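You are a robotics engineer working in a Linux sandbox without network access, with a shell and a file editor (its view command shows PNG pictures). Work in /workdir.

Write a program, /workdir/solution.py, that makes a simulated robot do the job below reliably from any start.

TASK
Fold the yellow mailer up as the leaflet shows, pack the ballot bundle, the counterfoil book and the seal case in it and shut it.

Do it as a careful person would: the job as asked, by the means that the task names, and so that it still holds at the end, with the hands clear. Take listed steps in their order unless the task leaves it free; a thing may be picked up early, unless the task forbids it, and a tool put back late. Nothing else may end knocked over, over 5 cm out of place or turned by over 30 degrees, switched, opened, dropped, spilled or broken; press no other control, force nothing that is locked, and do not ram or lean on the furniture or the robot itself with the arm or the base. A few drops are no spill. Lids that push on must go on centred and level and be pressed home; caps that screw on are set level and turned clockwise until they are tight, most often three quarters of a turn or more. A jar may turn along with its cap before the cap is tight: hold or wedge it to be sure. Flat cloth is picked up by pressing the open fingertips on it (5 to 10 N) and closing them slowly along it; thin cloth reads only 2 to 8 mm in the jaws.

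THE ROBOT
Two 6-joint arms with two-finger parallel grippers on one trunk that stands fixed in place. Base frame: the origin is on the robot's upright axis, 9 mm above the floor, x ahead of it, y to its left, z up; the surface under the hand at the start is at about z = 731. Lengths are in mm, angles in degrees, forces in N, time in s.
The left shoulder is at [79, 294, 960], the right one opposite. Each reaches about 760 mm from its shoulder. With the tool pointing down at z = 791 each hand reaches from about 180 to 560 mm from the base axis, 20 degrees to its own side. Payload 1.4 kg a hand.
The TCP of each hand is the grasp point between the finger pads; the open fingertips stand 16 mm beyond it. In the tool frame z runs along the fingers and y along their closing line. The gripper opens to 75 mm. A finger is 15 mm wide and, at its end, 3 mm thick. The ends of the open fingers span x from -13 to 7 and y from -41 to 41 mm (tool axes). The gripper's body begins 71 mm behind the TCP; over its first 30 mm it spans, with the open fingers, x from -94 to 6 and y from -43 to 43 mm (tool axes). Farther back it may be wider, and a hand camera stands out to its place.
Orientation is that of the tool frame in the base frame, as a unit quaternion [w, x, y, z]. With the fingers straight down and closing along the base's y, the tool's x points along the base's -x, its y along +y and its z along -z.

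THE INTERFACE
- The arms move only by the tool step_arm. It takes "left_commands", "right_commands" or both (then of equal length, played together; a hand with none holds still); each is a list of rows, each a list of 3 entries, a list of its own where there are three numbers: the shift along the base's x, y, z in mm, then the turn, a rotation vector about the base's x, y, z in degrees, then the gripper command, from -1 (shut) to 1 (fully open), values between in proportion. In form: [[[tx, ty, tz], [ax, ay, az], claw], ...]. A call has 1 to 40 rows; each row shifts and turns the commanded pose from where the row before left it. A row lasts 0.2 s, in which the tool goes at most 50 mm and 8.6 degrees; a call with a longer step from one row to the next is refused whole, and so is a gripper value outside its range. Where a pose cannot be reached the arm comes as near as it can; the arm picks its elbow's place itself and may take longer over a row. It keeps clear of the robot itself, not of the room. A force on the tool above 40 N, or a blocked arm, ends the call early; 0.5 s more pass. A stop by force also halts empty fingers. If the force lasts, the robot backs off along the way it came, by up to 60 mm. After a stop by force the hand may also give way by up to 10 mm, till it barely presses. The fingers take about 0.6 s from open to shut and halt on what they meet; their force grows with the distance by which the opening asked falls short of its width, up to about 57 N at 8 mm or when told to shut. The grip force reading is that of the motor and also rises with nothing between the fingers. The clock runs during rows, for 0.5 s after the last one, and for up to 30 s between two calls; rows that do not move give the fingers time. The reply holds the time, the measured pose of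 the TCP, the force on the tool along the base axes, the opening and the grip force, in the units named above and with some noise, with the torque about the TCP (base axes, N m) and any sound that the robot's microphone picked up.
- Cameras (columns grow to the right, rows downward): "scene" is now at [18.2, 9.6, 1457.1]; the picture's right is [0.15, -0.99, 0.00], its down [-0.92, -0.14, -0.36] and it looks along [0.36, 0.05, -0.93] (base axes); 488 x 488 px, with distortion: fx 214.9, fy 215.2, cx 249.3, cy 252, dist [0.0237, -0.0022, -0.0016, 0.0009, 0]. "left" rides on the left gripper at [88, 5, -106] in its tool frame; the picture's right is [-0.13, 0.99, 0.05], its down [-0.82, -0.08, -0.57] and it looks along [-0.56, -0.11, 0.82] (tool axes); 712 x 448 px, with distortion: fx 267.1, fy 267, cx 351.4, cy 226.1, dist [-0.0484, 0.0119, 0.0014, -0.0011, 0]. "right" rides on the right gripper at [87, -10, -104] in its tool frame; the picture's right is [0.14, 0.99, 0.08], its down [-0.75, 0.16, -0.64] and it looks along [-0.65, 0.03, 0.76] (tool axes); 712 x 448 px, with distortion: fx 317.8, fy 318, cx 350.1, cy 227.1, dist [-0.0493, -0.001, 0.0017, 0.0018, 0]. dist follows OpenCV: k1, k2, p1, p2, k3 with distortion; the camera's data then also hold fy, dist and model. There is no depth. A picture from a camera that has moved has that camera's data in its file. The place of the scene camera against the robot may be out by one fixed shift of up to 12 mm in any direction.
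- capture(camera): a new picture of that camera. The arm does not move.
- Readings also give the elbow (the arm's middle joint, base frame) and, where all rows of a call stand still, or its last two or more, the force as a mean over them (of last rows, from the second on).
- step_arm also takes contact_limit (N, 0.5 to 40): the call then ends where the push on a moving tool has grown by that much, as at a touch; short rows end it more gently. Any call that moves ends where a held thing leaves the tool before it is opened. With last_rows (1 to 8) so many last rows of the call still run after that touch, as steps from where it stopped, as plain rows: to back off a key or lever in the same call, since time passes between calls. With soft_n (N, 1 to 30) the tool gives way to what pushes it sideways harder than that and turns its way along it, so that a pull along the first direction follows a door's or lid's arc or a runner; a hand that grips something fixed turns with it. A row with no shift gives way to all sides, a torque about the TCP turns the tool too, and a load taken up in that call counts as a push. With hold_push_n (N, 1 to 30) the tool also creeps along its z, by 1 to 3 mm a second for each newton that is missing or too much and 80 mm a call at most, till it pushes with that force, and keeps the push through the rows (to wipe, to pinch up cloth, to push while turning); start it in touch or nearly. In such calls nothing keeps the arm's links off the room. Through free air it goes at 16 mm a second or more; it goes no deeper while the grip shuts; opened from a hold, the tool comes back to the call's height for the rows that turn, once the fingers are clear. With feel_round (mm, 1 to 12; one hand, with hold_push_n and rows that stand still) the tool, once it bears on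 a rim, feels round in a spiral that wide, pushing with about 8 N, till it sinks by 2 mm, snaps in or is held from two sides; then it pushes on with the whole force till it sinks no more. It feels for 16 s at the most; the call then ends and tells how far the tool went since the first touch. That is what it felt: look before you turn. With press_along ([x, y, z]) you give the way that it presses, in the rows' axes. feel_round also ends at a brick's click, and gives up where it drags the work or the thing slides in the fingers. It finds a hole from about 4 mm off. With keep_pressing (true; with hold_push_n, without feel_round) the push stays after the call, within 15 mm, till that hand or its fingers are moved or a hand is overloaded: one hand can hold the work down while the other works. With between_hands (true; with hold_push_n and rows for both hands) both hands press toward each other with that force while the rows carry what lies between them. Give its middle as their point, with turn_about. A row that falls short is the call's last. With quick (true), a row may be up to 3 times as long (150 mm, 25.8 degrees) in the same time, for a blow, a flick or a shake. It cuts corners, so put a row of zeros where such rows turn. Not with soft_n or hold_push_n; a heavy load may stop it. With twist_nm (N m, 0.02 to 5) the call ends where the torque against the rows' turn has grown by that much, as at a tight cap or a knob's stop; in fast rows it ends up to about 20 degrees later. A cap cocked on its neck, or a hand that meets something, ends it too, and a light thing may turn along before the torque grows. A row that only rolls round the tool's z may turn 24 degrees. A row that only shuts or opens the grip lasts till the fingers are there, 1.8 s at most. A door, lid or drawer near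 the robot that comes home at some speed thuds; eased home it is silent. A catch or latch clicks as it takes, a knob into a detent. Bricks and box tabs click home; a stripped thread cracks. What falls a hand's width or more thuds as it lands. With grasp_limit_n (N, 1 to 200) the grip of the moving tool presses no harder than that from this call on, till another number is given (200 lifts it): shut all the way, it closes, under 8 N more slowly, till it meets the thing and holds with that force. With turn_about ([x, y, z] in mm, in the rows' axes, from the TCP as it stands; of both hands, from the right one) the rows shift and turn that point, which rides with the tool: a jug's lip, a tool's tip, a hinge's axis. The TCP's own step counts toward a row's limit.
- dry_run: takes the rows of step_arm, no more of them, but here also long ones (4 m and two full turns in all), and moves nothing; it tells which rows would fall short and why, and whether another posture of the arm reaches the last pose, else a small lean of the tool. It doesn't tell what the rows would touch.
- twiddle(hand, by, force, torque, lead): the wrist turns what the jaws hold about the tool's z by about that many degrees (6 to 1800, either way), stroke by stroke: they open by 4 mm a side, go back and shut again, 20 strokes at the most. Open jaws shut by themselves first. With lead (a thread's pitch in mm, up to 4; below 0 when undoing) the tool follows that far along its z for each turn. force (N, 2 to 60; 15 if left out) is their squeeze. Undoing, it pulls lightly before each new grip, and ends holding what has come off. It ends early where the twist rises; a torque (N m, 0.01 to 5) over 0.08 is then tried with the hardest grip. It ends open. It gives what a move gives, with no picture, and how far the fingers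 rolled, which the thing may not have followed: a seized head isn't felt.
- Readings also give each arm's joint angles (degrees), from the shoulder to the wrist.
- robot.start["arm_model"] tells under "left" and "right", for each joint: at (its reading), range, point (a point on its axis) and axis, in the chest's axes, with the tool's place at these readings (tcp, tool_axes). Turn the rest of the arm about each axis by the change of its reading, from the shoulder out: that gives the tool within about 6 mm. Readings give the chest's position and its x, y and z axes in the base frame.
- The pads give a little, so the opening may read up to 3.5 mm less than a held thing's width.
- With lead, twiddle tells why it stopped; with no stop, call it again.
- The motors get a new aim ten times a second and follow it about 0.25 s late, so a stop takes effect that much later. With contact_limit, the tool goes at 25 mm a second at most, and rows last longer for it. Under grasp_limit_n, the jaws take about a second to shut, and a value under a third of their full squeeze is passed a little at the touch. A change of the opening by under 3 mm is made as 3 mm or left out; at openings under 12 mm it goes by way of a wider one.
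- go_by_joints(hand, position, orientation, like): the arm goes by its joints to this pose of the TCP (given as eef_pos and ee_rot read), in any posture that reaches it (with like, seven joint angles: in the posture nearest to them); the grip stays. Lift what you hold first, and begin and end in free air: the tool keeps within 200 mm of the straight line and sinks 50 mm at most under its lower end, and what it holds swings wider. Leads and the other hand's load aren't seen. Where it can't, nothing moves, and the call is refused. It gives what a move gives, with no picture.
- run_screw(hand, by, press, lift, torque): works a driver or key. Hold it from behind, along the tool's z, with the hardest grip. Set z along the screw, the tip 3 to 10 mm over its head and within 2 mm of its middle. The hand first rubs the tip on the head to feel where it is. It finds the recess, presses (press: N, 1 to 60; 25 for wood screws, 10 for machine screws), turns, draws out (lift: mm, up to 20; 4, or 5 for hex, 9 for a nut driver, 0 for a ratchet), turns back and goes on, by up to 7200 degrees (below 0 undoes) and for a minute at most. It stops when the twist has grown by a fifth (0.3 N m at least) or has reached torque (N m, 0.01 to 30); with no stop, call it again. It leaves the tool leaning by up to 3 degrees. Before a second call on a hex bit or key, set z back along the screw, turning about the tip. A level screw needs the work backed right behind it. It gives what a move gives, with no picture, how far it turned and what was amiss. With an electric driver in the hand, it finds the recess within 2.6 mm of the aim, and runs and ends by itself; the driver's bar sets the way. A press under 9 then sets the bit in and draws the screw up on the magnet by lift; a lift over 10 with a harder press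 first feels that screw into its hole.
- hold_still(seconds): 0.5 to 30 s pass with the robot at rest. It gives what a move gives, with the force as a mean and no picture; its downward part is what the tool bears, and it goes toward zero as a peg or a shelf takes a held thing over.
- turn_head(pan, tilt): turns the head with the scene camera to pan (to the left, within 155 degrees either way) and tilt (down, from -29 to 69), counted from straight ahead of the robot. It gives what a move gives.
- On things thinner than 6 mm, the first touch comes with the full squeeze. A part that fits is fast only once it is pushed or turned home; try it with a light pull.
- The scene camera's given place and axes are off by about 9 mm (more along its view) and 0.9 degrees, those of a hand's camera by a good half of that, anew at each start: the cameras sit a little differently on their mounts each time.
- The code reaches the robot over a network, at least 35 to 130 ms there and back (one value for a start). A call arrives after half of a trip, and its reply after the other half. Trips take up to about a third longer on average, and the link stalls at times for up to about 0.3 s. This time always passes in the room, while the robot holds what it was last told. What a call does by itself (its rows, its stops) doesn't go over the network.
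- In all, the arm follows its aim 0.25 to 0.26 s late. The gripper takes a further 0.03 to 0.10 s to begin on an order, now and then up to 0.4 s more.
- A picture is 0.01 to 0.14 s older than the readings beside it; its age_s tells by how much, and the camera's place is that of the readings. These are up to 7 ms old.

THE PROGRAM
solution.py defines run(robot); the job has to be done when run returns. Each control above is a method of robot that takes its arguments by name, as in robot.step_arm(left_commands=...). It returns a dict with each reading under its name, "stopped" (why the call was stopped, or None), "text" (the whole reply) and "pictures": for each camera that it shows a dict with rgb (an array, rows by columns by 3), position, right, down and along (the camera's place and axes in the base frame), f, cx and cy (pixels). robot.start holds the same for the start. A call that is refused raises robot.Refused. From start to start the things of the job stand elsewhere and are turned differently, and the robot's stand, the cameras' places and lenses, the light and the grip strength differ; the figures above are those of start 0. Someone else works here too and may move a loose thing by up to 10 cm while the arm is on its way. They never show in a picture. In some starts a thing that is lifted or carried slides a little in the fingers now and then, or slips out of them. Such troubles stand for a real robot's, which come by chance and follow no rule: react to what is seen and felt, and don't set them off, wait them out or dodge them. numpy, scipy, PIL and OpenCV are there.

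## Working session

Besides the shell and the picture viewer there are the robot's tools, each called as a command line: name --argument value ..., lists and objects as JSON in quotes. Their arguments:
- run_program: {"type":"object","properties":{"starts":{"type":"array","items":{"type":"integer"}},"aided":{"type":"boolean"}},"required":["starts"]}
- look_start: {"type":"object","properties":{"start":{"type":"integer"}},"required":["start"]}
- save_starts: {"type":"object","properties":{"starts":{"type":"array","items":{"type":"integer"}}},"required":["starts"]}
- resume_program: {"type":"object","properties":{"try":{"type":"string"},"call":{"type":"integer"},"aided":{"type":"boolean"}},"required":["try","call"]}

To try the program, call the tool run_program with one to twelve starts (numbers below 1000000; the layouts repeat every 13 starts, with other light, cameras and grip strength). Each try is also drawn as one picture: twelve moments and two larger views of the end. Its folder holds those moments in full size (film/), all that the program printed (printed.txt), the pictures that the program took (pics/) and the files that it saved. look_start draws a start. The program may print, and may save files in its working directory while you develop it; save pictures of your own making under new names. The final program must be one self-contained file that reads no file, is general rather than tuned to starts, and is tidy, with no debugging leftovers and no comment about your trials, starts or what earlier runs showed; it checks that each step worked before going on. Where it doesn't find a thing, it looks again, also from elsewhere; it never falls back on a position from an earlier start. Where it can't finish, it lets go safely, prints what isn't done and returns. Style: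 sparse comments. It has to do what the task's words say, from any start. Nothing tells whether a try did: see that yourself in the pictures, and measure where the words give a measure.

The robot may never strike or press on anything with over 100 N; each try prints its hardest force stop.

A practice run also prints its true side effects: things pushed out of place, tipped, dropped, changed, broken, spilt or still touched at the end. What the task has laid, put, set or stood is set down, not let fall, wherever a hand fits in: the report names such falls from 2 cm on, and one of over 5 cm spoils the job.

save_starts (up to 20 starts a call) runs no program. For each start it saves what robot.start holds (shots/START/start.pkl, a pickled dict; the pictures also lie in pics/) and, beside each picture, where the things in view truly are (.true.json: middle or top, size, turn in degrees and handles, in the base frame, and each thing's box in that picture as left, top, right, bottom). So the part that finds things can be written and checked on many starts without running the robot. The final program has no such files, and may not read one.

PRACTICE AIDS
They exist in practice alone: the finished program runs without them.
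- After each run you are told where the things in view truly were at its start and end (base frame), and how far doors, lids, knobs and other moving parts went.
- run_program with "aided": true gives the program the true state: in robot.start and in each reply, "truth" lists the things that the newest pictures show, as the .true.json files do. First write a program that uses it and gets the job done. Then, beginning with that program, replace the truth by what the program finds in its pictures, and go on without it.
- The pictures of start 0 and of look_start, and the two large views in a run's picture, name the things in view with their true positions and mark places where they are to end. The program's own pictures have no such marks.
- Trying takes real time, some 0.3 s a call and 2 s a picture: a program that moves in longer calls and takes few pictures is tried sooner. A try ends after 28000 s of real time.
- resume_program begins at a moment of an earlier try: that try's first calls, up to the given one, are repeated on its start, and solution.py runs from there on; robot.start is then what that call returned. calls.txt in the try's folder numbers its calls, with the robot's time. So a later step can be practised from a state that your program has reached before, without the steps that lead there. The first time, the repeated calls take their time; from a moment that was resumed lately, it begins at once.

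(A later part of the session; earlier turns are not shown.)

run_program --starts '[200,201,202,203,204,205,206,207,208,209,210,211]'

```text
start 200: the program ran to its end; ended at 979 s after 480 calls; force stops 0; side effects: none; picture: runs/104_start200/film.png
truly, at the start (base frame, mm): yellow mailer middle [403.0, -46.0, 744.0], turned -87.0 degrees; ballot bundle middle [501.0, 243.0, 750.0], turned -57.0 degrees; yellow mailer inside top [407.0, -45.0, 745.0], turned -87.0 degrees; counterfoil book middle [681.0, 256.0, 750.0], turned 109.0 degrees; seal case middle [340.0, -484.0, 750.0], turned 71.0 degrees; yellow mailer right front ear middle [308.0, -186.0, 744.0], turned to -0.0 degrees (shut 90.0, open 0.0); yellow mailer front wall middle [300.0, -51.0, 744.0], turned to 0.0 degrees (shut 90.0, open 0.0); yellow mailer right outer wall middle [410.0, -190.0, 744.0], turned to 0.0 degrees (shut 90.0, open 0.0); yellow mailer right wall top middle [412.0, -230.0, 744.0], turned to 0.0 degrees (shut 90.0, open 0.0); yellow mailer right inner wall middle [414.0, -269.0, 744.0], turned to 0.0 degrees (shut 90.0, open 0.0); yellow mailer right back ear middle [511.0, -175.0, 744.0], turned to 0.0 degrees (shut 90.0, open 0.0); yellow mailer back wall middle [506.0, -40.0, 744.0], turned to -0.0 degrees (shut 90.0, open 0.0); yellow mailer left front ear middle [295.0, 84.0, 744.0], turned to -0.0 degrees (shut 90.0, open 0.0); yellow mailer left outer wall middle [396.0, 99.0, 744.0], turned to 0.0 degrees (shut 90.0, open 0.0); yellow mailer left inner wall middle [392.0, 178.0, 744.0], turned to 0.0 degrees (shut 90.0, open 0.0); yellow mailer left wall top middle [394.0, 139.0, 744.0], turned to 0.0 degrees (shut 90.0, open 0.0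)
truly, at the end (base frame, mm): yellow mailer middle [411.0, 1.0, 744.0], turned -87.0 degrees; yellow mailer right wall top middle [416.0, -104.0, 817.0], turned to 88.0 degrees (shut 90.0, open 0.0); yellow mailer left wall top middle [406.0, 106.0, 817.0], turned to 89.4 degrees (shut 90.0, open 0.0); yellow mailer right front ear middle [379.0, -106.0, 779.0], turned to 89.6 degrees (shut 90.0, open 0.0); yellow mailer right outer wall middle [416.0, -108.0, 781.0], turned to 89.6 degrees (shut 90.0, open 0.0); yellow mailer left front ear middle [369.0, 104.0, 779.0], turned to 89.6 degrees (shut 90.0, open 0.0); yellow mailer left outer wall middle [406.0, 109.0, 781.0], turned to 89.6 degrees (shut 90.0, open 0.0); yellow mailer right inner wall middle [416.0, -100.0, 781.0], turned to 91.5 degrees (shut 90.0, open 0.0); yellow mailer right lid wing middle [416.0, -95.0, 787.0], turned to 92.1 degrees (shut 90.0, open 0.0); yellow mailer left inner wall middle [406.0, 102.0, 781.0], turned to 90.0 degrees (shut 90.0, open 0.0); yellow mailer left lid wing middle [407.0, 96.0, 787.0], turned to 94.3 degrees (shut 90.0, open 0.0); yellow mailer lid middle [411.0, 1.0, 815.0], turned to 91.0 degrees (shut 90.0, open 0.0); yellow mailer front wall middle [344.0, -2.0, 780.0], turned to 89.3 degrees (shut 90.0, open 0.0); yellow mailer tuck flap middle [347.0, -2.0, 779.0], turned to 88.7 degrees (shut 90.0, open 0.0); yellow mailer back wall middle [477.0, 4.0, 781.0], turned to 91.0 degrees (shut 90.0, open 0.0); leaflet middle [694.0, -433.0, 875.0], turned -100.0 degrees
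truly, parts that move: yellow mailer right front ear turns from 90 (shut) to 0 (open) degrees: -0 at the start, -73.1 to 172 on the way, 89.6 at the end; yellow mailer front wall turns from 90 (shut) to 0 (open) degrees: 0 at the start, 0 to 160 on the way, 89.3 at the end; yellow mailer right outer wall turns from 90 (shut) to 0 (open) degrees: 0 at the start, 0 to 90.3 on the way, 89.6 at the end; yellow mailer right wall top turns from 90 (shut) to 0 (open) degrees: 0 at the start, -0.3 to 94.3 on the way, 88 at the end; yellow mailer right inner wall turns from 90 (shut) to 0 (open) degrees: 0 at the start, 0 to 110.3 on the way, 91.5 at the end; yellow mailer right back ear turns from 90 (shut) to 0 (open) degrees: 0 at the start, -28.9 to 166.2 on the way, 89.6 at the end; yellow mailer back wall turns from 90 (shut) to 0 (open) degrees: -0 at the start, -0.8 to 149.3 on the way, 91 at the end; yellow mailer left front ear turns from 90 (shut) to 0 (open) degrees: -0 at the start, -73.1 to 172 on the way, 89.6 at the end
put the counterfoil book aside: the counterfoil book has moved

start 201: the program ran to its end; ended at 952 s after 479 calls; force stops 0; side effects: none; picture: runs/104_start201/film.png
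truly, at the start (base frame, mm): yellow mailer middle [305.0, -95.0, 740.0], turned -77.0 degrees; ballot bundle middle [440.0, 167.0, 746.0], turned -73.0 degrees; yellow mailer inside top [309.0, -94.0, 741.0], turned -77.0 degrees; counterfoil book middle [233.0, 263.0, 746.0], turned -50.0 degrees; seal case middle [394.0, -409.0, 746.0], turned -104.0 degrees; yellow mailer right outer wall middle [337.0, -236.0, 740.0], turned to -0.0 degrees (shut 90.0, open 0.0); yellow mailer left inner wall middle [256.0, 124.0, 740.0], turned to 0.0 degrees (shut 90.0, open 0.0); yellow mailer left wall top middle [264.0, 85.0, 740.0], turned to 0.0 degrees (shut 90.0, open 0.0); yellow mailer right wall top middle [346.0, -275.0, 740.0], turned to 0.0 degrees (shut 90.0, open 0.0); yellow mailer left outer wall middle [273.0, 47.0, 740.0], turned to 0.0 degrees (shut 90.0, open 0.0); yellow mailer left back ear middle [374.0, 59.0, 740.0], turned to 0.0 degrees (shut 90.0, open 0.0); yellow mailer right inner wall middle [354.0, -313.0, 740.0], turned to 0.0 degrees (shut 90.0, open 0.0); yellow mailer right front ear middle [236.0, -249.0, 740.0], turned to -0.0 degrees (shut 90.0, open 0.0); yellow mailer right back ear middle [434.0, -204.0, 740.0], turned to 0.0 degrees (shut 90.0, open 0.0); yellow mailer front wall middle [205.0, -117.0, 740.0], turned to 0.0 degrees (shut 90.0, open 0.0); yellow mailer back wall middle [406.0, -72.0, 740.0], turned to -0.0 degrees (shut 90.0, open 0.0)
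truly, at the end (base frame, mm): yellow mailer middle [412.0, 6.0, 740.0], turned -87.0 degrees; yellow mailer left wall top middle [406.0, 111.0, 813.0], turned to 88.8 degrees (shut 90.0, open 0.0); yellow mailer right wall top middle [418.0, -99.0, 813.0], turned to 89.5 degrees (shut 90.0, open 0.0); yellow mailer right front ear middle [382.0, -101.0, 775.0], turned to 89.6 degrees (shut 90.0, open 0.0); yellow mailer left front ear middle [369.0, 108.0, 775.0], turned to 89.6 degrees (shut 90.0, open 0.0); yellow mailer left outer wall middle [405.0, 114.0, 776.0], turned to 89.6 degrees (shut 90.0, open 0.0); yellow mailer right outer wall middle [419.0, -103.0, 776.0], turned to 89.6 degrees (shut 90.0, open 0.0); yellow mailer left inner wall middle [406.0, 107.0, 777.0], turned to 90.6 degrees (shut 90.0, open 0.0); yellow mailer left lid wing middle [407.0, 101.0, 783.0], turned to 92.7 degrees (shut 90.0, open 0.0); yellow mailer right inner wall middle [418.0, -95.0, 777.0], turned to 89.9 degrees (shut 90.0, open 0.0); yellow mailer right lid wing middle [418.0, -90.0, 783.0], turned to 92.6 degrees (shut 90.0, open 0.0); yellow mailer front wall middle [345.0, 2.0, 776.0], turned to 89.3 degrees (shut 90.0, open 0.0); yellow mailer lid middle [412.0, 6.0, 810.0], turned to 91.0 degrees (shut 90.0, open 0.0); yellow mailer tuck flap middle [348.0, 2.0, 775.0], turned to 88.7 degrees (shut 90.0, open 0.0); yellow mailer back wall middle [478.0, 10.0, 776.0], turned to 91.0 degrees (shut 90.0, open 0.0); leaflet middle [701.0, -457.0, 871.0], turned -92.0 degrees
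truly, parts that move: yellow mailer right outer wall turns from 90 (shut) to 0 (open) degrees: -0 at the start, -0 to 90.3 on the way, 89.6 at the end; yellow mailer left inner wall turns from 90 (shut) to 0 (open) degrees: 0 at the start, 0 to 111.6 on the way, 90.6 at the end; yellow mailer left wall top turns from 90 (shut) to 0 (open) degrees: 0 at the start, -0.1 to 90.8 on the way, 88.8 at the end; yellow mailer right wall top turns from 90 (shut) to 0 (open) degrees: 0 at the start, -0.3 to 96.5 on the way, 89.5 at the end; yellow mailer left outer wall turns from 90 (shut) to 0 (open) degrees: 0 at the start, 0 to 90.4 on the way, 89.6 at the end; yellow mailer left back ear turns from 90 (shut) to 0 (open) degrees: 0 at the start, -29.2 to 157 on the way, 89.6 at the end; yellow mailer right inner wall turns from 90 (shut) to 0 (open) degrees: 0 at the start, 0 to 110 on the way, 89.9 at the end; yellow mailer right front ear turns from 90 (shut) to 0 (open) degrees: -0 at the start, -74.1 to 172 on the way, 89.6 at the end

start 202: the program ran to its end; ended at 773 s after 444 calls; force stops 0; side effects: none; picture: runs/104_start202/film.png
truly, at the start (base frame, mm): yellow mailer middle [408.0, 133.0, 738.0], turned -112.0 degrees; ballot bundle middle [374.0, -290.0, 745.0], turned 0.0 degrees; yellow mailer inside top [411.0, 131.0, 740.0], turned -112.0 degrees; counterfoil book middle [297.0, 485.0, 745.0], turned 135.0 degrees; seal case middle [449.0, 475.0, 745.0], turned -91.0 degrees; yellow mailer right front ear middle [262.0, 46.0, 738.0], turned to -0.0 degrees (shut 90.0, open 0.0); yellow mailer right outer wall middle [353.0, -1.0, 738.0], turned to -0.0 degrees (shut 90.0, open 0.0); yellow mailer right wall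 top middle [338.0, -38.0, 738.0], turned to 0.0 degrees (shut 90.0, open 0.0); yellow mailer right inner wall middle [323.0, -75.0, 738.0], turned to 0.0 degrees (shut 90.0, open 0.0); yellow mailer front wall middle [313.0, 172.0, 738.0], turned to 0.0 degrees (shut 90.0, open 0.0); yellow mailer right back ear middle [451.0, -31.0, 738.0], turned to 0.0 degrees (shut 90.0, open 0.0); yellow mailer back wall middle [503.0, 94.0, 738.0], turned to -0.0 degrees (shut 90.0, open 0.0); yellow mailer right lid wing middle [550.0, -60.0, 738.0], turned to 0.0 degrees (shut 90.0, open 0.0); yellow mailer left front ear middle [365.0, 296.0, 738.0], turned to -0.0 degrees (shut 90.0, open 0.0); yellow mailer left outer wall middle [463.0, 267.0, 738.0], turned to 0.0 degrees (shut 90.0, open 0.0); yellow mailer lid middle [597.0, 56.0, 738.0], turned to -0.0 degrees (shut 90.0, open 0.0)
truly, at the end (base frame, mm): yellow mailer middle [419.0, 6.0, 738.0], turned -89.0 degrees; ballot bundle middle [423.0, -32.0, 748.0], turned 1.0 degrees; yellow mailer inside top [423.0, 6.0, 740.0], turned -89.0 degrees; counterfoil book middle [297.0, 485.0, 745.0], turned 135.0 degrees; seal case middle [449.0, 475.0, 745.0], turned -91.0 degrees; yellow mailer left lid wing middle [476.0, 131.0, 877.0], turned to 17.3 degrees (shut 90.0, open 0.0); yellow mailer left wall top middle [416.0, 111.0, 812.0], turned to 85.5 degrees (shut 90.0, open 0.0); yellow mailer right lid wing middle [489.0, -117.0, 877.0], turned to 1.4 degrees (shut 90.0, open 0.0); yellow mailer left front ear middle [379.0, 110.0, 774.0], turned to 89.6 degrees (shut 90.0, open 0.0); yellow mailer right wall top middle [421.0, -99.0, 811.0], turned to 91.0 degrees (shut 90.0, open 0.0); yellow mailer left outer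 wall middle [416.0, 114.0, 775.0], turned to 89.6 degrees (shut 90.0, open 0.0); yellow mailer left inner wall middle [416.0, 107.0, 776.0], turned to 93.9 degrees (shut 90.0, open 0.0); yellow mailer right front ear middle [384.0, -100.0, 774.0], turned to 89.6 degrees (shut 90.0, open 0.0); yellow mailer right outer wall middle [421.0, -103.0, 775.0], turned to 89.6 degrees (shut 90.0, open 0.0); yellow mailer left back ear middle [453.0, 112.0, 774.0], turned to 89.6 degrees (shut 90.0, open 0.0); yellow mailer right inner wall middle [421.0, -95.0, 775.0], turned to 88.5 degrees (shut 90.0, open 0.0)
truly, parts that move: yellow mailer right front ear turns from 90 (shut) to 0 (open) degrees: -0 at the start, -74.1 to 172 on the way, 89.6 at the end; yellow mailer right outer wall turns from 90 (shut) to 0 (open) degrees: -0 at the start, -0 to 90.4 on the way, 89.6 at the end; yellow mailer right wall top turns from 90 (shut) to 0 (open) degrees: 0 at the start, -0.3 to 96.1 on the way, 91 at the end; yellow mailer right inner wall turns from 90 (shut) to 0 (open) degrees: 0 at the start, 0 to 109.4 on the way, 88.5 at the end; yellow mailer front wall turns from 90 (shut) to 0 (open) degrees: 0 at the start, 0 to 160.3 on the way, 89.1 at the end; yellow mailer right back ear turns from 90 (shut) to 0 (open) degrees: 0 at the start, -29.6 to 169.6 on the way, 89.6 at the end; yellow mailer back wall turns from 90 (shut) to 0 (open) degrees: -0 at the start, -0.9 to 149.5 on the way, 89 at the end; yellow mailer right lid wing turns from 90 (shut) to 0 (open) degrees: 0 at the start, 0 to 3 on the way, 1.4 at the end
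pack the counterfoil book: the counterfoil book has moved
pack the counterfoil book: the counterfoil book has moved
pack the counterfoil book: the counterfoil book has moved
pack the counterfoil book: the counterfoil book has moved
pack the counterfoil book: the counterfoil book has moved
pack the counterfoil book: the counterfoil book has moved
pack the counterfoil book: the counterfoil book has moved
pack the counterfoil book: the counterfoil book has moved
Stopped: could not pack the counterfoil book. Not done: pack the counterfoil book, pack the seal case, fold the left wing, fold the right wing, fold the tuck, shut the lid

start 203: the program ran to its end; ended at 1024 s after 512 calls; force stops 0; side effects: none; picture: runs/104_start203/film.png
truly, at the start (base frame, mm): yellow mailer middle [413.0, 3.0, 747.0], turned -59.0 degrees; ballot bundle middle [379.0, -323.0, 753.0], turned -178.0 degrees; yellow mailer inside top [416.0, 5.0, 748.0], turned -59.0 degrees; counterfoil book middle [446.0, 327.0, 753.0], turned 106.0 degrees; seal case middle [653.0, 295.0, 753.0], turned 177.0 degrees; yellow mailer front wall middle [325.0, -51.0, 747.0], turned to 0.0 degrees (shut 90.0, open 0.0); yellow mailer left front ear middle [256.0, 66.0, 747.0], turned to -0.0 degrees (shut 90.0, open 0.0); yellow mailer right front ear middle [396.0, -166.0, 747.0], turned to -0.0 degrees (shut 90.0, open 0.0); yellow mailer left outer wall middle [338.0, 127.0, 747.0], turned to 0.0 degrees (shut 90.0, open 0.0); yellow mailer left wall top middle [317.0, 161.0, 747.0], turned to 0.0 degrees (shut 90.0, open 0.0); yellow mailer right outer wall middle [488.0, -122.0, 747.0], turned to 0.0 degrees (shut 90.0, open 0.0); yellow mailer left inner wall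 middle [297.0, 194.0, 747.0], turned to 0.0 degrees (shut 90.0, open 0.0); yellow mailer back wall middle [501.0, 56.0, 747.0], turned to -0.0 degrees (shut 90.0, open 0.0); yellow mailer right wall top middle [509.0, -156.0, 747.0], turned to 0.0 degrees (shut 90.0, open 0.0); yellow mailer left back ear middle [430.0, 171.0, 747.0], turned to 0.0 degrees (shut 90.0, open 0.0); yellow mailer right inner wall middle [529.0, -189.0, 747.0], turned to 0.0 degrees (shut 90.0, open 0.0)
truly, at the end (base frame, mm): yellow mailer middle [406.0, -4.0, 747.0], turned -86.0 degrees; yellow mailer right wall top middle [412.0, -109.0, 820.0], turned to 90.8 degrees (shut 90.0, open 0.0); yellow mailer left wall top middle [399.0, 101.0, 820.0], turned to 90.2 degrees (shut 90.0, open 0.0); yellow mailer right front ear middle [375.0, -111.0, 782.0], turned to 89.6 degrees (shut 90.0, open 0.0); yellow mailer right outer wall middle [412.0, -112.0, 783.0], turned to 89.6 degrees (shut 90.0, open 0.0); yellow mailer left front ear middle [362.0, 99.0, 782.0], turned to 89.6 degrees (shut 90.0, open 0.0); yellow mailer left outer wall middle [399.0, 104.0, 783.0], turned to 89.6 degrees (shut 90.0, open 0.0); yellow mailer right inner wall middle [412.0, -105.0, 784.0], turned to 88.6 degrees (shut 90.0, open 0.0); yellow mailer right lid wing middle [412.0, -99.0, 790.0], turned to 94.0 degrees (shut 90.0, open 0.0); yellow mailer left inner wall middle [399.0, 97.0, 784.0], turned to 89.3 degrees (shut 90.0, open 0.0); yellow mailer left lid wing middle [400.0, 91.0, 790.0], turned to 93.0 degrees (shut 90.0, open 0.0); yellow mailer front wall middle [339.0, -8.0, 783.0], turned to 89.3 degrees (shut 90.0, open 0.0); yellow mailer tuck flap middle [342.0, -8.0, 782.0], turned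 to 88.7 degrees (shut 90.0, open 0.0); yellow mailer lid middle [406.0, -4.0, 817.0], turned to 91.0 degrees (shut 90.0, open 0.0); leaflet middle [736.0, -372.0, 878.0], turned -92.0 degrees
truly, parts that move: yellow mailer front wall turns from 90 (shut) to 0 (open) degrees: 0 at the start, 0 to 159.5 on the way, 89.3 at the end; yellow mailer left front ear turns from 90 (shut) to 0 (open) degrees: -0 at the start, -71.7 to 172 on the way, 89.6 at the end; yellow mailer right front ear turns from 90 (shut) to 0 (open) degrees: -0 at the start, -71.7 to 172 on the way, 89.6 at the end; yellow mailer left outer wall turns from 90 (shut) to 0 (open) degrees: 0 at the start, 0 to 90.4 on the way, 89.6 at the end; yellow mailer left wall top turns from 90 (shut) to 0 (open) degrees: 0 at the start, -0.1 to 91.6 on the way, 90.2 at the end; yellow mailer right outer wall turns from 90 (shut) to 0 (open) degrees: 0 at the start, 0 to 90.3 on the way, 89.6 at the end; yellow mailer left inner wall turns from 90 (shut) to 0 (open) degrees: 0 at the start, 0 to 109.6 on the way, 89.3 at the end; yellow mailer back wall turns from 90 (shut) to 0 (open) degrees: -0 at the start, -0.9 to 149.3 on the way, 91 at the end

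start 204: the program ran to its end; ended at 1038 s after 558 calls; force stops 0; side effects: none; picture: runs/104_start204/film.png
truly, at the start (base frame, mm): yellow mailer middle [422.0, -108.0, 736.0], turned 27.0 degrees; ballot bundle middle [462.0, 487.0, 743.0], turned -72.0 degrees; yellow mailer inside top [420.0, -105.0, 738.0], turned 27.0 degrees; counterfoil book middle [482.0, -340.0, 743.0], turned -23.0 degrees; seal case middle [609.0, 348.0, 743.0], turned -116.0 degrees; yellow mailer left back ear middle [255.0, -77.0, 736.0], turned to 0.0 degrees (shut 90.0, open 0.0); yellow mailer left outer wall middle [292.0, -173.0, 736.0], turned to -0.0 degrees (shut 90.0, open 0.0); yellow mailer back wall middle [376.0, -16.0, 736.0], turned to -0.0 degrees (shut 90.0, open 0.0); yellow mailer left wall top middle [256.0, -191.0, 736.0], turned to 0.0 degrees (shut 90.0, open 0.0); yellow mailer left lid wing middle [219.0, 20.0, 736.0], turned to 0.0 degrees (shut 90.0, open 0.0); yellow mailer left inner wall middle [221.0, -208.0, 736.0], turned to 0.0 degrees (shut 90.0, open 0.0); yellow mailer tuck flap middle [287.0, 162.0, 736.0], turned to -0.0 degrees (shut 90.0, open 0.0); yellow mailer lid middle [330.0, 75.0, 736.0], turned to -0.0 degrees (shut 90.0, open 0.0); yellow mailer left front ear middle [346.0, -259.0, 736.0], turned to -0.0 degrees (shut 90.0, open 0.0); yellow mailer front wall middle [468.0, -200.0, 736.0], turned to 0.0 degrees (shut 90.0, open 0.0); yellow mailer right lid wing middle [442.0, 131.0, 736.0], turned to 0.0 degrees (shut 90.0, open 0.0)
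truly, at the end (base frame, mm): yellow mailer middle [412.0, -7.0, 736.0], turned -87.0 degrees; yellow mailer right wall top middle [418.0, -112.0, 809.0], turned to 91.3 degrees (shut 90.0, open 0.0); yellow mailer left wall top middle [405.0, 98.0, 810.0], turned to 81.6 degrees (shut 90.0, open 0.0); yellow mailer right front ear middle [381.0, -115.0, 772.0], turned to 89.6 degrees (shut 90.0, open 0.0); yellow mailer left front ear middle [369.0, 95.0, 772.0], turned to 89.6 degrees (shut 90.0, open 0.0); yellow mailer right outer wall middle [418.0, -116.0, 773.0], turned to 89.6 degrees (shut 90.0, open 0.0); yellow mailer left outer wall middle [405.0, 101.0, 773.0], turned to 89.7 degrees (shut 90.0, open 0.0); yellow mailer right inner wall middle [418.0, -109.0, 773.0], turned to 88.1 degrees (shut 90.0, open 0.0); yellow mailer right lid wing middle [418.0, -103.0, 779.0], turned to 92.6 degrees (shut 90.0, open 0.0); yellow mailer left inner wall middle [406.0, 94.0, 774.0], turned to 97.8 degrees (shut 90.0, open 0.0); yellow mailer lid middle [412.0, -7.0, 807.0], turned to 91.0 degrees (shut 90.0, open 0.0); yellow mailer front wall middle [345.0, -11.0, 773.0], turned to 89.3 degrees (shut 90.0, open 0.0); yellow mailer tuck flap middle [348.0, -11.0, 772.0], turned to 88.7 degrees (shut 90.0, open 0.0); yellow mailer back wall middle [477.0, -4.0, 773.0], turned to 91.0 degrees (shut 90.0, open 0.0); leaflet middle [782.0, -374.0, 868.0], turned -96.0 degrees
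truly, parts that move: yellow mailer left back ear turns from 90 (shut) to 0 (open) degrees: 0 at the start, -28.6 to 161.1 on the way, 89.8 at the end; yellow mailer left outer wall turns from 90 (shut) to 0 (open) degrees: -0 at the start, -0 to 90.4 on the way, 89.7 at the end; yellow mailer back wall turns from 90 (shut) to 0 (open) degrees: -0 at the start, -1 to 149.1 on the way, 91 at the end; yellow mailer left wall top turns from 90 (shut) to 0 (open) degrees: 0 at the start, -0.2 to 84 on the way, 81.6 at the end; yellow mailer left lid wing turns from 90 (shut) to 0 (open) degrees: 0 at the start, 0 to 168.3 on the way, 92.1 at the end; yellow mailer left inner wall turns from 90 (shut) to 0 (open) degrees: 0 at the start, 0 to 121.2 on the way, 97.8 at the end; yellow mailer tuck flap turns from 90 (shut) to 0 (open) degrees: -0 at the start, -0.1 to 139.9 on the way, 88.7 at the end; yellow mailer lid turns from 90 (shut) to 0 (open) degrees: -0 at the start, -15 to 91 on the way, 91 at the end
pack the counterfoil book: the counterfoil book is not in the hand

start 205: the program ran to its end; ended at 1040 s after 543 calls; force stops 0; side effects: none; picture: runs/104_start205/film.png
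truly, at the start (base frame, mm): yellow mailer middle [423.0, 74.0, 740.0], turned 138.0 degrees; ballot bundle middle [580.0, 318.0, 747.0], turned 157.0 degrees; yellow mailer inside top [420.0, 71.0, 742.0], turned 138.0 degrees; counterfoil book middle [425.0, -389.0, 747.0], turned -175.0 degrees; seal case middle [436.0, 374.0, 747.0], turned 131.0 degrees; yellow mailer lid middle [285.0, -77.0, 740.0], turned to -0.0 degrees (shut 90.0, open 0.0); yellow mailer tuck flap middle [220.0, -150.0, 740.0], turned to -0.0 degrees (shut 90.0, open 0.0); yellow mailer right lid wing middle [193.0, 6.0, 740.0], turned to 0.0 degrees (shut 90.0, open 0.0); yellow mailer back wall middle [353.0, -2.0, 740.0], turned to -0.0 degrees (shut 90.0, open 0.0); yellow mailer left lid wing middle [377.0, -161.0, 740.0], turned to 0.0 degrees (shut 90.0, open 0.0); yellow mailer right back ear middle [254.0, 90.0, 740.0], turned to 0.0 degrees (shut 90.0, open 0.0); yellow mailer left back ear middle [455.0, -92.0, 740.0], turned to 0.0 degrees (shut 90.0, open 0.0); yellow mailer right outer wall middle [315.0, 172.0, 740.0], turned to -0.0 degrees (shut 90.0, open 0.0); yellow mailer right wall top middle [286.0, 198.0, 740.0], turned to 0.0 degrees (shut 90.0, open 0.0); yellow mailer left outer wall middle [530.0, -23.0, 740.0], turned to -0.0 degrees (shut 90.0, open 0.0); yellow mailer right inner wall middle [256.0, 225.0, 740.0], turned to 0.0 degrees (shut 90.0, open 0.0)
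truly, at the end (base frame, mm): yellow mailer middle [417.0, 4.0, 740.0], turned -88.0 degrees; yellow mailer left wall top middle [413.0, 109.0, 813.0], turned to 90.5 degrees (shut 90.0, open 0.0); yellow mailer left front ear middle [376.0, 107.0, 776.0], turned to 89.6 degrees (shut 90.0, open 0.0); yellow mailer right wall top middle [421.0, -101.0, 813.0], turned to 89.4 degrees (shut 90.0, open 0.0); yellow mailer left outer wall middle [413.0, 112.0, 777.0], turned to 89.6 degrees (shut 90.0, open 0.0); yellow mailer right front ear middle [384.0, -103.0, 776.0], turned to 89.6 degrees (shut 90.0, open 0.0); yellow mailer left inner wall middle [413.0, 105.0, 777.0], turned to 88.9 degrees (shut 90.0, open 0.0); yellow mailer left lid wing middle [414.0, 98.0, 783.0], turned to 95.2 degrees (shut 90.0, open 0.0); yellow mailer right outer wall middle [421.0, -105.0, 777.0], turned to 89.6 degrees (shut 90.0, open 0.0); yellow mailer right inner wall middle [421.0, -98.0, 777.0], turned to 90.0 degrees (shut 90.0, open 0.0); yellow mailer right lid wing middle [421.0, -92.0, 783.0], turned to 92.9 degrees (shut 90.0, open 0.0); yellow mailer lid middle [417.0, 4.0, 811.0], turned to 91.0 degrees (shut 90.0, open 0.0); yellow mailer front wall middle [350.0, 1.0, 776.0], turned to 89.3 degrees (shut 90.0, open 0.0); yellow mailer tuck flap middle [353.0, 1.0, 775.0], turned to 88.7 degrees (shut 90.0, open 0.0); leaflet middle [717.0, -437.0, 871.0], turned -102.0 degrees
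truly, parts that move: yellow mailer lid turns from 90 (shut) to 0 (open) degrees: -0 at the start, -15.7 to 91 on the way, 91 at the end; yellow mailer tuck flap turns from 90 (shut) to 0 (open) degrees: -0 at the start, -0.3 to 114.8 on the way, 88.7 at the end; yellow mailer right lid wing turns from 90 (shut) to 0 (open) degrees: 0 at the start, 0 to 168.7 on the way, 92.9 at the end; yellow mailer back wall turns from 90 (shut) to 0 (open) degrees: -0 at the start, -0.8 to 149.6 on the way, 91 at the end; yellow mailer left lid wing turns from 90 (shut) to 0 (open) degrees: 0 at the start, 0 to 170.5 on the way, 95.2 at the end; yellow mailer right back ear turns from 90 (shut) to 0 (open) degrees: 0 at the start, -30.1 to 168.7 on the way, 89.6 at the end; yellow mailer left back ear turns from 90 (shut) to 0 (open) degrees: 0 at the start, -30.1 to 157.7 on the way, 90 at the end; yellow mailer right outer wall turns from 90 (shut) to 0 (open) degrees: -0 at the start, -0 to 90.3 on the way, 89.6 at the end
put the ballot bundle aside: the ballot bundle is not in the hand
shut the lid: the tuck has slipped from the fingers

start 206: the program ran to its end; ended at 1023 s after 514 calls; force stops 0; side effects: none; picture: runs/104_start206/film.png
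truly, at the start (base frame, mm): yellow mailer middle [418.0, 143.0, 750.0], turned -169.0 degrees; ballot bundle middle [547.0, 353.0, 756.0], turned -20.0 degrees; yellow mailer inside top [419.0, 139.0, 751.0], turned -169.0 degrees; counterfoil book middle [367.0, -268.0, 756.0], turned -141.0 degrees; seal case middle [372.0, 339.0, 756.0], turned 107.0 degrees; yellow mailer right back ear middle [305.0, 18.0, 750.0], turned to 0.0 degrees (shut 90.0, open 0.0); yellow mailer right lid wing middle [335.0, -82.0, 750.0], turned to 0.0 degrees (shut 90.0, open 0.0); yellow mailer front wall middle [398.0, 244.0, 750.0], turned to 0.0 degrees (shut 90.0, open 0.0); yellow mailer right front ear middle [266.0, 217.0, 750.0], turned to -0.0 degrees (shut 90.0, open 0.0); yellow mailer right wall top middle [237.0, 108.0, 750.0], turned to 0.0 degrees (shut 90.0, open 0.0); yellow mailer right outer wall middle [276.0, 115.0, 750.0], turned to -0.0 degrees (shut 90.0, open 0.0); yellow mailer right inner wall middle [198.0, 100.0, 750.0], turned to 0.0 degrees (shut 90.0, open 0.0); yellow mailer back wall middle [438.0, 42.0, 750.0], turned to -0.0 degrees (shut 90.0, open 0.0); yellow mailer lid middle [457.0, -57.0, 750.0], turned to 0.0 degrees (shut 90.0, open 0.0); yellow mailer left front ear middle [531.0, 269.0, 750.0], turned to -0.0 degrees (shut 90.0, open 0.0); yellow mailer tuck flap middle [476.0, -153.0, 750.0], turned to -0.0 degrees (shut 90.0, open 0.0)
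truly, at the end (base frame, mm): yellow mailer middle [417.0, 0.0, 750.0], turned -87.0 degrees; yellow mailer left wall top middle [412.0, 105.0, 823.0], turned to 89.9 degrees (shut 90.0, open 0.0); yellow mailer right wall top middle [422.0, -105.0, 823.0], turned to 90.8 degrees (shut 90.0, open 0.0); yellow mailer right front ear middle [386.0, -107.0, 785.0], turned to 89.6 degrees (shut 90.0, open 0.0); yellow mailer left front ear middle [375.0, 103.0, 785.0], turned to 89.6 degrees (shut 90.0, open 0.0); yellow mailer left outer wall middle [412.0, 108.0, 787.0], turned to 89.6 degrees (shut 90.0, open 0.0); yellow mailer right outer wall middle [422.0, -109.0, 787.0], turned to 89.6 degrees (shut 90.0, open 0.0); yellow mailer left inner wall middle [412.0, 101.0, 787.0], turned to 89.5 degrees (shut 90.0, open 0.0); yellow mailer left lid wing middle [413.0, 95.0, 793.0], turned to 93.6 degrees (shut 90.0, open 0.0); yellow mailer right inner wall middle [422.0, -102.0, 787.0], turned to 88.7 degrees (shut 90.0, open 0.0); yellow mailer right lid wing middle [423.0, -95.0, 793.0], turned to 94.8 degrees (shut 90.0, open 0.0); yellow mailer front wall middle [350.0, -4.0, 786.0], turned to 89.4 degrees (shut 90.0, open 0.0); yellow mailer tuck flap middle [353.0, -3.0, 785.0], turned to 88.5 degrees (shut 90.0, open 0.0); yellow mailer lid middle [418.0, 0.0, 820.0], turned to 91.2 degrees (shut 90.0, open 0.0); yellow mailer back wall middle [483.0, 3.0, 786.0], turned to 90.8 degrees (shut 90.0, open 0.0); leaflet middle [717.0, -430.0, 881.0], turned -89.0 degrees
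truly, parts that move: yellow mailer right back ear turns from 90 (shut) to 0 (open) degrees: 0 at the start, -30.6 to 165.1 on the way, 89.6 at the end; yellow mailer right lid wing turns from 90 (shut) to 0 (open) degrees: 0 at the start, 0 to 169.9 on the way, 94.8 at the end; yellow mailer front wall turns from 90 (shut) to 0 (open) degrees: 0 at the start, 0 to 159.9 on the way, 89.4 at the end; yellow mailer right front ear turns from 90 (shut) to 0 (open) degrees: -0 at the start, -72.9 to 172 on the way, 89.6 at the end; yellow mailer right wall top turns from 90 (shut) to 0 (open) degrees: 0 at the start, -0.3 to 96 on the way, 90.8 at the end; yellow mailer right outer wall turns from 90 (shut) to 0 (open) degrees: -0 at the start, -0 to 90.3 on the way, 89.6 at the end; yellow mailer right inner wall turns from 90 (shut) to 0 (open) degrees: 0 at the start, 0 to 107.3 on the way, 88.7 at the end; yellow mailer back wall turns from 90 (shut) to 0 (open) degrees: -0 at the start, -0.8 to 149.7 on the way, 90.8 at the end

start 207: the program ran to its end; ended at 1188 s after 615 calls; force stops 0; side effects: none; picture: runs/104_start207/film.png
truly, at the start (base frame, mm): yellow mailer middle [477.0, 60.0, 749.0], turned -179.0 degrees; ballot bundle middle [525.0, -355.0, 755.0], turned -140.0 degrees; yellow mailer inside top [477.0, 56.0, 750.0], turned -179.0 degrees; counterfoil book middle [526.0, 286.0, 755.0], turned 53.0 degrees; seal case middle [451.0, 454.0, 755.0], turned -140.0 degrees; yellow mailer right back ear middle [343.0, -44.0, 749.0], turned to 0.0 degrees (shut 90.0, open 0.0); yellow mailer right lid wing middle [355.0, -147.0, 749.0], turned to 0.0 degrees (shut 90.0, open 0.0); yellow mailer right outer wall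 middle [332.0, 58.0, 749.0], turned to -0.0 degrees (shut 90.0, open 0.0); yellow mailer right wall top middle [292.0, 57.0, 749.0], turned to 0.0 degrees (shut 90.0, open 0.0); yellow mailer right inner wall middle [253.0, 57.0, 749.0], turned to 0.0 degrees (shut 90.0, open 0.0); yellow mailer back wall middle [478.0, -44.0, 749.0], turned to -0.0 degrees (shut 90.0, open 0.0); yellow mailer lid middle [479.0, -145.0, 749.0], turned to 0.0 degrees (shut 90.0, open 0.0); yellow mailer right front ear middle [341.0, 160.0, 749.0], turned to -0.0 degrees (shut 90.0, open 0.0); yellow mailer tuck flap middle [481.0, -243.0, 749.0], turned to -0.0 degrees (shut 90.0, open 0.0); yellow mailer front wall middle [476.0, 162.0, 749.0], turned to 0.0 degrees (shut 90.0, open 0.0); yellow mailer left lid wing middle [604.0, -144.0, 749.0], turned to 0.0 degrees (shut 90.0, open 0.0)
truly, at the end (base frame, mm): yellow mailer middle [402.0, 0.0, 749.0], turned -84.0 degrees; yellow mailer left wall top middle [391.0, 105.0, 822.0], turned to 90.1 degrees (shut 90.0, open 0.0); yellow mailer right wall top middle [412.0, -105.0, 822.0], turned to 88.2 degrees (shut 90.0, open 0.0); yellow mailer right front ear middle [376.0, -108.0, 784.0], turned to 89.6 degrees (shut 90.0, open 0.0); yellow mailer left front ear middle [355.0, 101.0, 784.0], turned to 89.6 degrees (shut 90.0, open 0.0); yellow mailer left outer wall middle [391.0, 108.0, 786.0], turned to 89.6 degrees (shut 90.0, open 0.0); yellow mailer right outer wall middle [413.0, -108.0, 786.0], turned to 89.6 degrees (shut 90.0, open 0.0); yellow mailer left inner wall middle [392.0, 101.0, 786.0], turned to 89.4 degrees (shut 90.0, open 0.0); yellow mailer left lid wing middle [393.0, 95.0, 792.0], turned to 93.8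 degrees (shut 90.0, open 0.0); yellow mailer right inner wall middle [412.0, -101.0, 786.0], turned to 91.3 degrees (shut 90.0, open 0.0); yellow mailer right lid wing middle [412.0, -95.0, 792.0], turned to 93.0 degrees (shut 90.0, open 0.0); yellow mailer front wall middle [335.0, -7.0, 785.0], turned to 89.3 degrees (shut 90.0, open 0.0); yellow mailer tuck flap middle [338.0, -6.0, 784.0], turned to 88.7 degrees (shut 90.0, open 0.0); yellow mailer lid middle [402.0, 0.0, 820.0], turned to 91.0 degrees (shut 90.0, open 0.0); yellow mailer back wall middle [467.0, 6.0, 786.0], turned to 91.0 degrees (shut 90.0, open 0.0)
truly, parts that move: yellow mailer right back ear turns from 90 (shut) to 0 (open) degrees: 0 at the start, -29.1 to 163.1 on the way, 89.6 at the end; yellow mailer right lid wing turns from 90 (shut) to 0 (open) degrees: 0 at the start, 0 to 170.3 on the way, 93 at the end; yellow mailer right outer wall turns from 90 (shut) to 0 (open) degrees: -0 at the start, -0.1 to 90.3 on the way, 89.6 at the end; yellow mailer right wall top turns from 90 (shut) to 0 (open) degrees: 0 at the start, -0.3 to 95.1 on the way, 88.2 at the end; yellow mailer right inner wall turns from 90 (shut) to 0 (open) degrees: 0 at the start, 0 to 109.5 on the way, 91.3 at the end; yellow mailer back wall turns from 90 (shut) to 0 (open) degrees: -0 at the start, -0.8 to 149.3 on the way, 91 at the end; yellow mailer lid turns from 90 (shut) to 0 (open) degrees: 0 at the start, -15 to 91 on the way, 91 at the end; yellow mailer right front ear turns from 90 (shut) to 0 (open) degrees: -0 at the start, -73.1 to 172 on the way, 89.6 at the end
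slide the mailer: a pose is out of reach
slide the mailer: a pose is out of reach
latch the left wall: the tabs do not click
pack the seal case: the seal case is not in the hand

start 208: the program ran to its end; ended at 897 s after 459 calls; force stops 1, the hardest at 40 N; side effects: none; picture: runs/104_start208/film.png
truly, at the start (base frame, mm): yellow mailer middle [376.0, -18.0, 750.0], turned -98.0 degrees; ballot bundle middle [529.0, 333.0, 756.0], turned 98.0 degrees; yellow mailer inside top [380.0, -18.0, 751.0], turned -98.0 degrees; counterfoil book middle [549.0, -268.0, 756.0], turned 46.0 degrees; seal case middle [283.0, 393.0, 756.0], turned 85.0 degrees; yellow mailer left front ear middle [294.0, 130.0, 750.0], turned to -0.0 degrees (shut 90.0, open 0.0); yellow mailer left outer wall middle [396.0, 126.0, 750.0], turned to 0.0 degrees (shut 90.0, open 0.0); yellow mailer left wall top middle [401.0, 166.0, 750.0], turned to 0.0 degrees (shut 90.0, open 0.0); yellow mailer left inner wall middle [406.0, 205.0, 750.0], turned to 0.0 degrees (shut 90.0, open 0.0); yellow mailer front wall middle [275.0, -4.0, 750.0], turned to 0.0 degrees (shut 90.0, open 0.0); yellow mailer right inner wall middle [347.0, -240.0, 750.0], turned to 0.0 degrees (shut 90.0, open 0.0); yellow mailer left back ear middle [495.0, 103.0, 750.0], turned to 0.0 degrees (shut 90.0, open 0.0); yellow mailer right wall top middle [352.0, -201.0, 750.0], turned to 0.0 degrees (shut 90.0, open 0.0); yellow mailer right outer wall middle [357.0, -161.0, 750.0], turned to -0.0 degrees (shut 90.0, open 0.0); yellow mailer back wall middle [479.0, -31.0, 750.0], turned to 0.0 degrees (shut 90.0, open 0.0); yellow mailer right front ear middle [258.0, -138.0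, 750.0], turned to -0.0 degrees (shut 90.0, open 0.0)
truly, at the end (base frame, mm): yellow mailer middle [414.0, -1.0, 750.0], turned -86.0 degrees; yellow mailer left wall top middle [406.0, 104.0, 823.0], turned to 85.6 degrees (shut 90.0, open 0.0); yellow mailer right wall top middle [421.0, -105.0, 823.0], turned to 91.0 degrees (shut 90.0, open 0.0); yellow mailer right front ear middle [384.0, -108.0, 785.0], turned to 89.6 degrees (shut 90.0, open 0.0); yellow mailer left front ear middle [370.0, 102.0, 785.0], turned to 89.6 degrees (shut 90.0, open 0.0); yellow mailer left outer wall middle [406.0, 108.0, 787.0], turned to 89.6 degrees (shut 90.0, open 0.0); yellow mailer right outer wall middle [421.0, -109.0, 787.0], turned to 89.6 degrees (shut 90.0, open 0.0); yellow mailer left inner wall middle [407.0, 101.0, 787.0], turned to 93.8 degrees (shut 90.0, open 0.0); yellow mailer left lid wing middle [408.0, 94.0, 793.0], turned to 93.8 degrees (shut 90.0, open 0.0); yellow mailer right inner wall middle [421.0, -102.0, 787.0], turned to 88.4 degrees (shut 90.0, open 0.0); yellow mailer right lid wing middle [421.0, -96.0, 793.0], turned to 93.2 degrees (shut 90.0, open 0.0); yellow mailer front wall middle [347.0, -5.0, 786.0], turned to 89.3 degrees (shut 90.0, open 0.0); yellow mailer tuck flap middle [350.0, -5.0, 785.0], turned to 88.7 degrees (shut 90.0, open 0.0); yellow mailer lid middle [414.0, -1.0, 821.0], turned to 91.0 degrees (shut 90.0, open 0.0); yellow mailer back wall middle [479.0, 4.0, 787.0], turned to 91.0 degrees (shut 90.0, open 0.0); leaflet middle [751.0, -361.0, 881.0], turned -90.0 degrees
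truly, parts that move: yellow mailer left front ear turns from 90 (shut) to 0 (open) degrees: -0 at the start, -31.9 to 168.4 on the way, 89.6 at the end; yellow mailer left outer wall turns from 90 (shut) to 0 (open) degrees: 0 at the start, 0 to 90.3 on the way, 89.6 at the end; yellow mailer left wall top turns from 90 (shut) to 0 (open) degrees: 0 at the start, -0.1 to 87.3 on the way, 85.6 at the end; yellow mailer left inner wall turns from 90 (shut) to 0 (open) degrees: 0 at the start, 0 to 112 on the way, 93.8 at the end; yellow mailer front wall turns from 90 (shut) to 0 (open) degrees: 0 at the start, 0 to 147.2 on the way, 89.3 at the end; yellow mailer right inner wall turns from 90 (shut) to 0 (open) degrees: 0 at the start, 0 to 106.5 on the way, 88.4 at the end; yellow mailer left back ear turns from 90 (shut) to 0 (open) degrees: 0 at the start, -29.7 to 162.1 on the way, 90 at the end; yellow mailer right wall top turns from 90 (shut) to 0 (open) degrees: 0 at the start, -0.3 to 93.7 on the way, 91 at the end
fold the front: stopped in row 5 (right hand): the force on the tool passed its limit at 40 N (the readings are from after the stop); the commanded pose is now the measured one

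start 209: the program ran to its end; ended at 896 s after 440 calls; force stops 0; side effects: none; picture: runs/104_start209/film.png
truly, at the start (base frame, mm): yellow mailer middle [393.0, -127.0, 739.0], turned -87.0 degrees; ballot bundle middle [598.0, 215.0, 746.0], turned 31.0 degrees; yellow mailer inside top [397.0, -127.0, 741.0], turned -87.0 degrees; counterfoil book middle [619.0, 84.0, 746.0], turned -165.0 degrees; seal case middle [498.0, -422.0, 746.0], turned -43.0 degrees; yellow mailer left inner wall middle [383.0, 97.0, 739.0], turned to 0.0 degrees (shut 90.0, open 0.0); yellow mailer right front ear middle [298.0, -267.0, 739.0], turned to -0.0 degrees (shut 90.0, open 0.0); yellow mailer left wall top middle [384.0, 58.0, 739.0], turned to 0.0 degrees (shut 90.0, open 0.0); yellow mailer right outer wall middle [400.0, -272.0, 739.0], turned to -0.0 degrees (shut 90.0, open 0.0); yellow mailer front wall middle [290.0, -132.0, 739.0], turned to 0.0 degrees (shut 90.0, open 0.0); yellow mailer left outer wall middle [386.0, 18.0, 739.0], turned to 0.0 degrees (shut 90.0, open 0.0); yellow mailer left front ear middle [285.0, 3.0, 739.0], turned to -0.0 degrees (shut 90.0, open 0.0); yellow mailer right wall top middle [402.0, -312.0, 739.0], turned to 0.0 degrees (shut 90.0, open 0.0); yellow mailer right inner wall middle [404.0, -351.0, 739.0], turned to 0.0 degrees (shut 90.0, open 0.0); yellow mailer right back ear middle [501.0, -257.0, 739.0], turned to 0.0 degrees (shut 90.0, open 0.0); yellow mailer left back ear middle [488.0, 13.0, 739.0], turned to 0.0 degrees (shut 90.0, open 0.0)
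truly, at the end (base frame, mm): yellow mailer middle [414.0, -4.0, 739.0], turned -87.0 degrees; yellow mailer right wall top middle [419.0, -109.0, 812.0], turned to 90.2 degrees (shut 90.0, open 0.0); yellow mailer left wall top middle [409.0, 101.0, 812.0], turned to 90.1 degrees (shut 90.0, open 0.0); yellow mailer right front ear middle [382.0, -111.0, 775.0], turned to 89.6 degrees (shut 90.0, open 0.0); yellow mailer left front ear middle [372.0, 99.0, 775.0], turned to 89.6 degrees (shut 90.0, open 0.0); yellow mailer right outer wall middle [419.0, -112.0, 776.0], turned to 89.6 degrees (shut 90.0, open 0.0); yellow mailer left outer wall middle [408.0, 105.0, 776.0], turned to 89.6 degrees (shut 90.0, open 0.0); yellow mailer right inner wall middle [419.0, -105.0, 776.0], turned to 89.3 degrees (shut 90.0, open 0.0); yellow mailer right lid wing middle [419.0, -99.0, 782.0], turned to 93.3 degrees (shut 90.0, open 0.0); yellow mailer left inner wall middle [409.0, 97.0, 776.0], turned to 89.3 degrees (shut 90.0, open 0.0); yellow mailer left lid wing middle [410.0, 91.0, 782.0], turned to 93.5 degrees (shut 90.0, open 0.0); yellow mailer front wall middle [347.0, -7.0, 775.0], turned to 89.3 degrees (shut 90.0, open 0.0); yellow mailer lid middle [414.0, -4.0, 810.0], turned to 91.0 degrees (shut 90.0, open 0.0); yellow mailer tuck flap middle [350.0, -7.0, 774.0], turned to 88.7 degrees (shut 90.0, open 0.0); yellow mailer back wall middle [480.0, -1.0, 776.0], turned to 91.0 degrees (shut 90.0, open 0.0)
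truly, parts that move: yellow mailer left inner wall turns from 90 (shut) to 0 (open) degrees: 0 at the start, 0 to 109.4 on the way, 89.3 at the end; yellow mailer right front ear turns from 90 (shut) to 0 (open) degrees: -0 at the start, -73.3 to 172 on the way, 89.6 at the end; yellow mailer left wall top turns from 90 (shut) to 0 (open) degrees: 0 at the start, -0.1 to 92 on the way, 90.1 at the end; yellow mailer right outer wall turns from 90 (shut) to 0 (open) degrees: -0 at the start, -0 to 90.3 on the way, 89.6 at the end; yellow mailer front wall turns from 90 (shut) to 0 (open) degrees: 0 at the start, 0 to 160 on the way, 89.3 at the end; yellow mailer left outer wall turns from 90 (shut) to 0 (open) degrees: 0 at the start, 0 to 90.4 on the way, 89.6 at the end; yellow mailer left front ear turns from 90 (shut) to 0 (open) degrees: -0 at the start, -73.3 to 172 on the way, 89.6 at the end; yellow mailer right wall top turns from 90 (shut) to 0 (open) degrees: 0 at the start, -0.3 to 96.6 on the way, 90.2 at the end

start 210: the program ran to its end; ended at 874 s after 440 calls; force stops 0; side effects: none; picture: runs/104_start210/film.png
truly, at the start (base frame, mm): yellow mailer middle [405.0, 147.0, 740.0], turned -83.0 degrees; ballot bundle middle [606.0, 421.0, 747.0], turned 79.0 degrees; yellow mailer inside top [409.0, 148.0, 742.0], turned -83.0 degrees; counterfoil book middle [472.0, -287.0, 747.0], turned -18.0 degrees; seal case middle [417.0, 557.0, 747.0], turned -45.0 degrees; yellow mailer right front ear middle [319.0, 2.0, 740.0], turned to -0.0 degrees (shut 90.0, open 0.0); yellow mailer front wall middle [303.0, 136.0, 740.0], turned to 0.0 degrees (shut 90.0, open 0.0); yellow mailer right outer wall middle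 [422.0, 3.0, 740.0], turned to -0.0 degrees (shut 90.0, open 0.0); yellow mailer right wall top middle [426.0, -36.0, 740.0], turned to 0.0 degrees (shut 90.0, open 0.0); yellow mailer right inner wall middle [431.0, -75.0, 740.0], turned to 0.0 degrees (shut 90.0, open 0.0); yellow mailer right back ear middle [521.0, 25.0, 740.0], turned to 0.0 degrees (shut 90.0, open 0.0); yellow mailer left front ear middle [288.0, 270.0, 740.0], turned to -0.0 degrees (shut 90.0, open 0.0); yellow mailer back wall middle [507.0, 159.0, 740.0], turned to -0.0 degrees (shut 90.0, open 0.0); yellow mailer left inner wall middle [379.0, 370.0, 740.0], turned to 0.0 degrees (shut 90.0, open 0.0); yellow mailer left outer wall middle [388.0, 291.0, 740.0], turned to 0.0 degrees (shut 90.0, open 0.0); yellow mailer left wall top middle [384.0, 331.0, 740.0], turned to 0.0 degrees (shut 90.0, open 0.0)
truly, at the end (base frame, mm): yellow mailer middle [402.0, -3.0, 740.0], turned -85.0 degrees; yellow mailer left wall top middle [393.0, 101.0, 813.0], turned to 90.0 degrees (shut 90.0, open 0.0); yellow mailer right wall top middle [412.0, -108.0, 813.0], turned to 89.1 degrees (shut 90.0, open 0.0); yellow mailer right front ear middle [375.0, -111.0, 776.0], turned to 89.6 degrees (shut 90.0, open 0.0); yellow mailer left outer wall middle [393.0, 105.0, 777.0], turned to 89.6 degrees (shut 90.0, open 0.0); yellow mailer right outer wall middle [412.0, -111.0, 777.0], turned to 89.6 degrees (shut 90.0, open 0.0); yellow mailer left inner wall middle [393.0, 98.0, 777.0], turned to 89.4 degrees (shut 90.0, open 0.0); yellow mailer right inner wall middle [411.0, -104.0, 778.0], turned to 90.3 degrees (shut 90.0, open 0.0); yellow mailer left lid wing middle [395.0, 92.0, 784.0], turned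 to 93.2 degrees (shut 90.0, open 0.0); yellow mailer right lid wing middle [411.0, -99.0, 783.0], turned to 92.6 degrees (shut 90.0, open 0.0); yellow mailer front wall middle [336.0, -9.0, 777.0], turned to 89.3 degrees (shut 90.0, open 0.0); yellow mailer tuck flap middle [339.0, -9.0, 776.0], turned to 88.7 degrees (shut 90.0, open 0.0); yellow mailer lid middle [403.0, -3.0, 811.0], turned to 91.0 degrees (shut 90.0, open 0.0)
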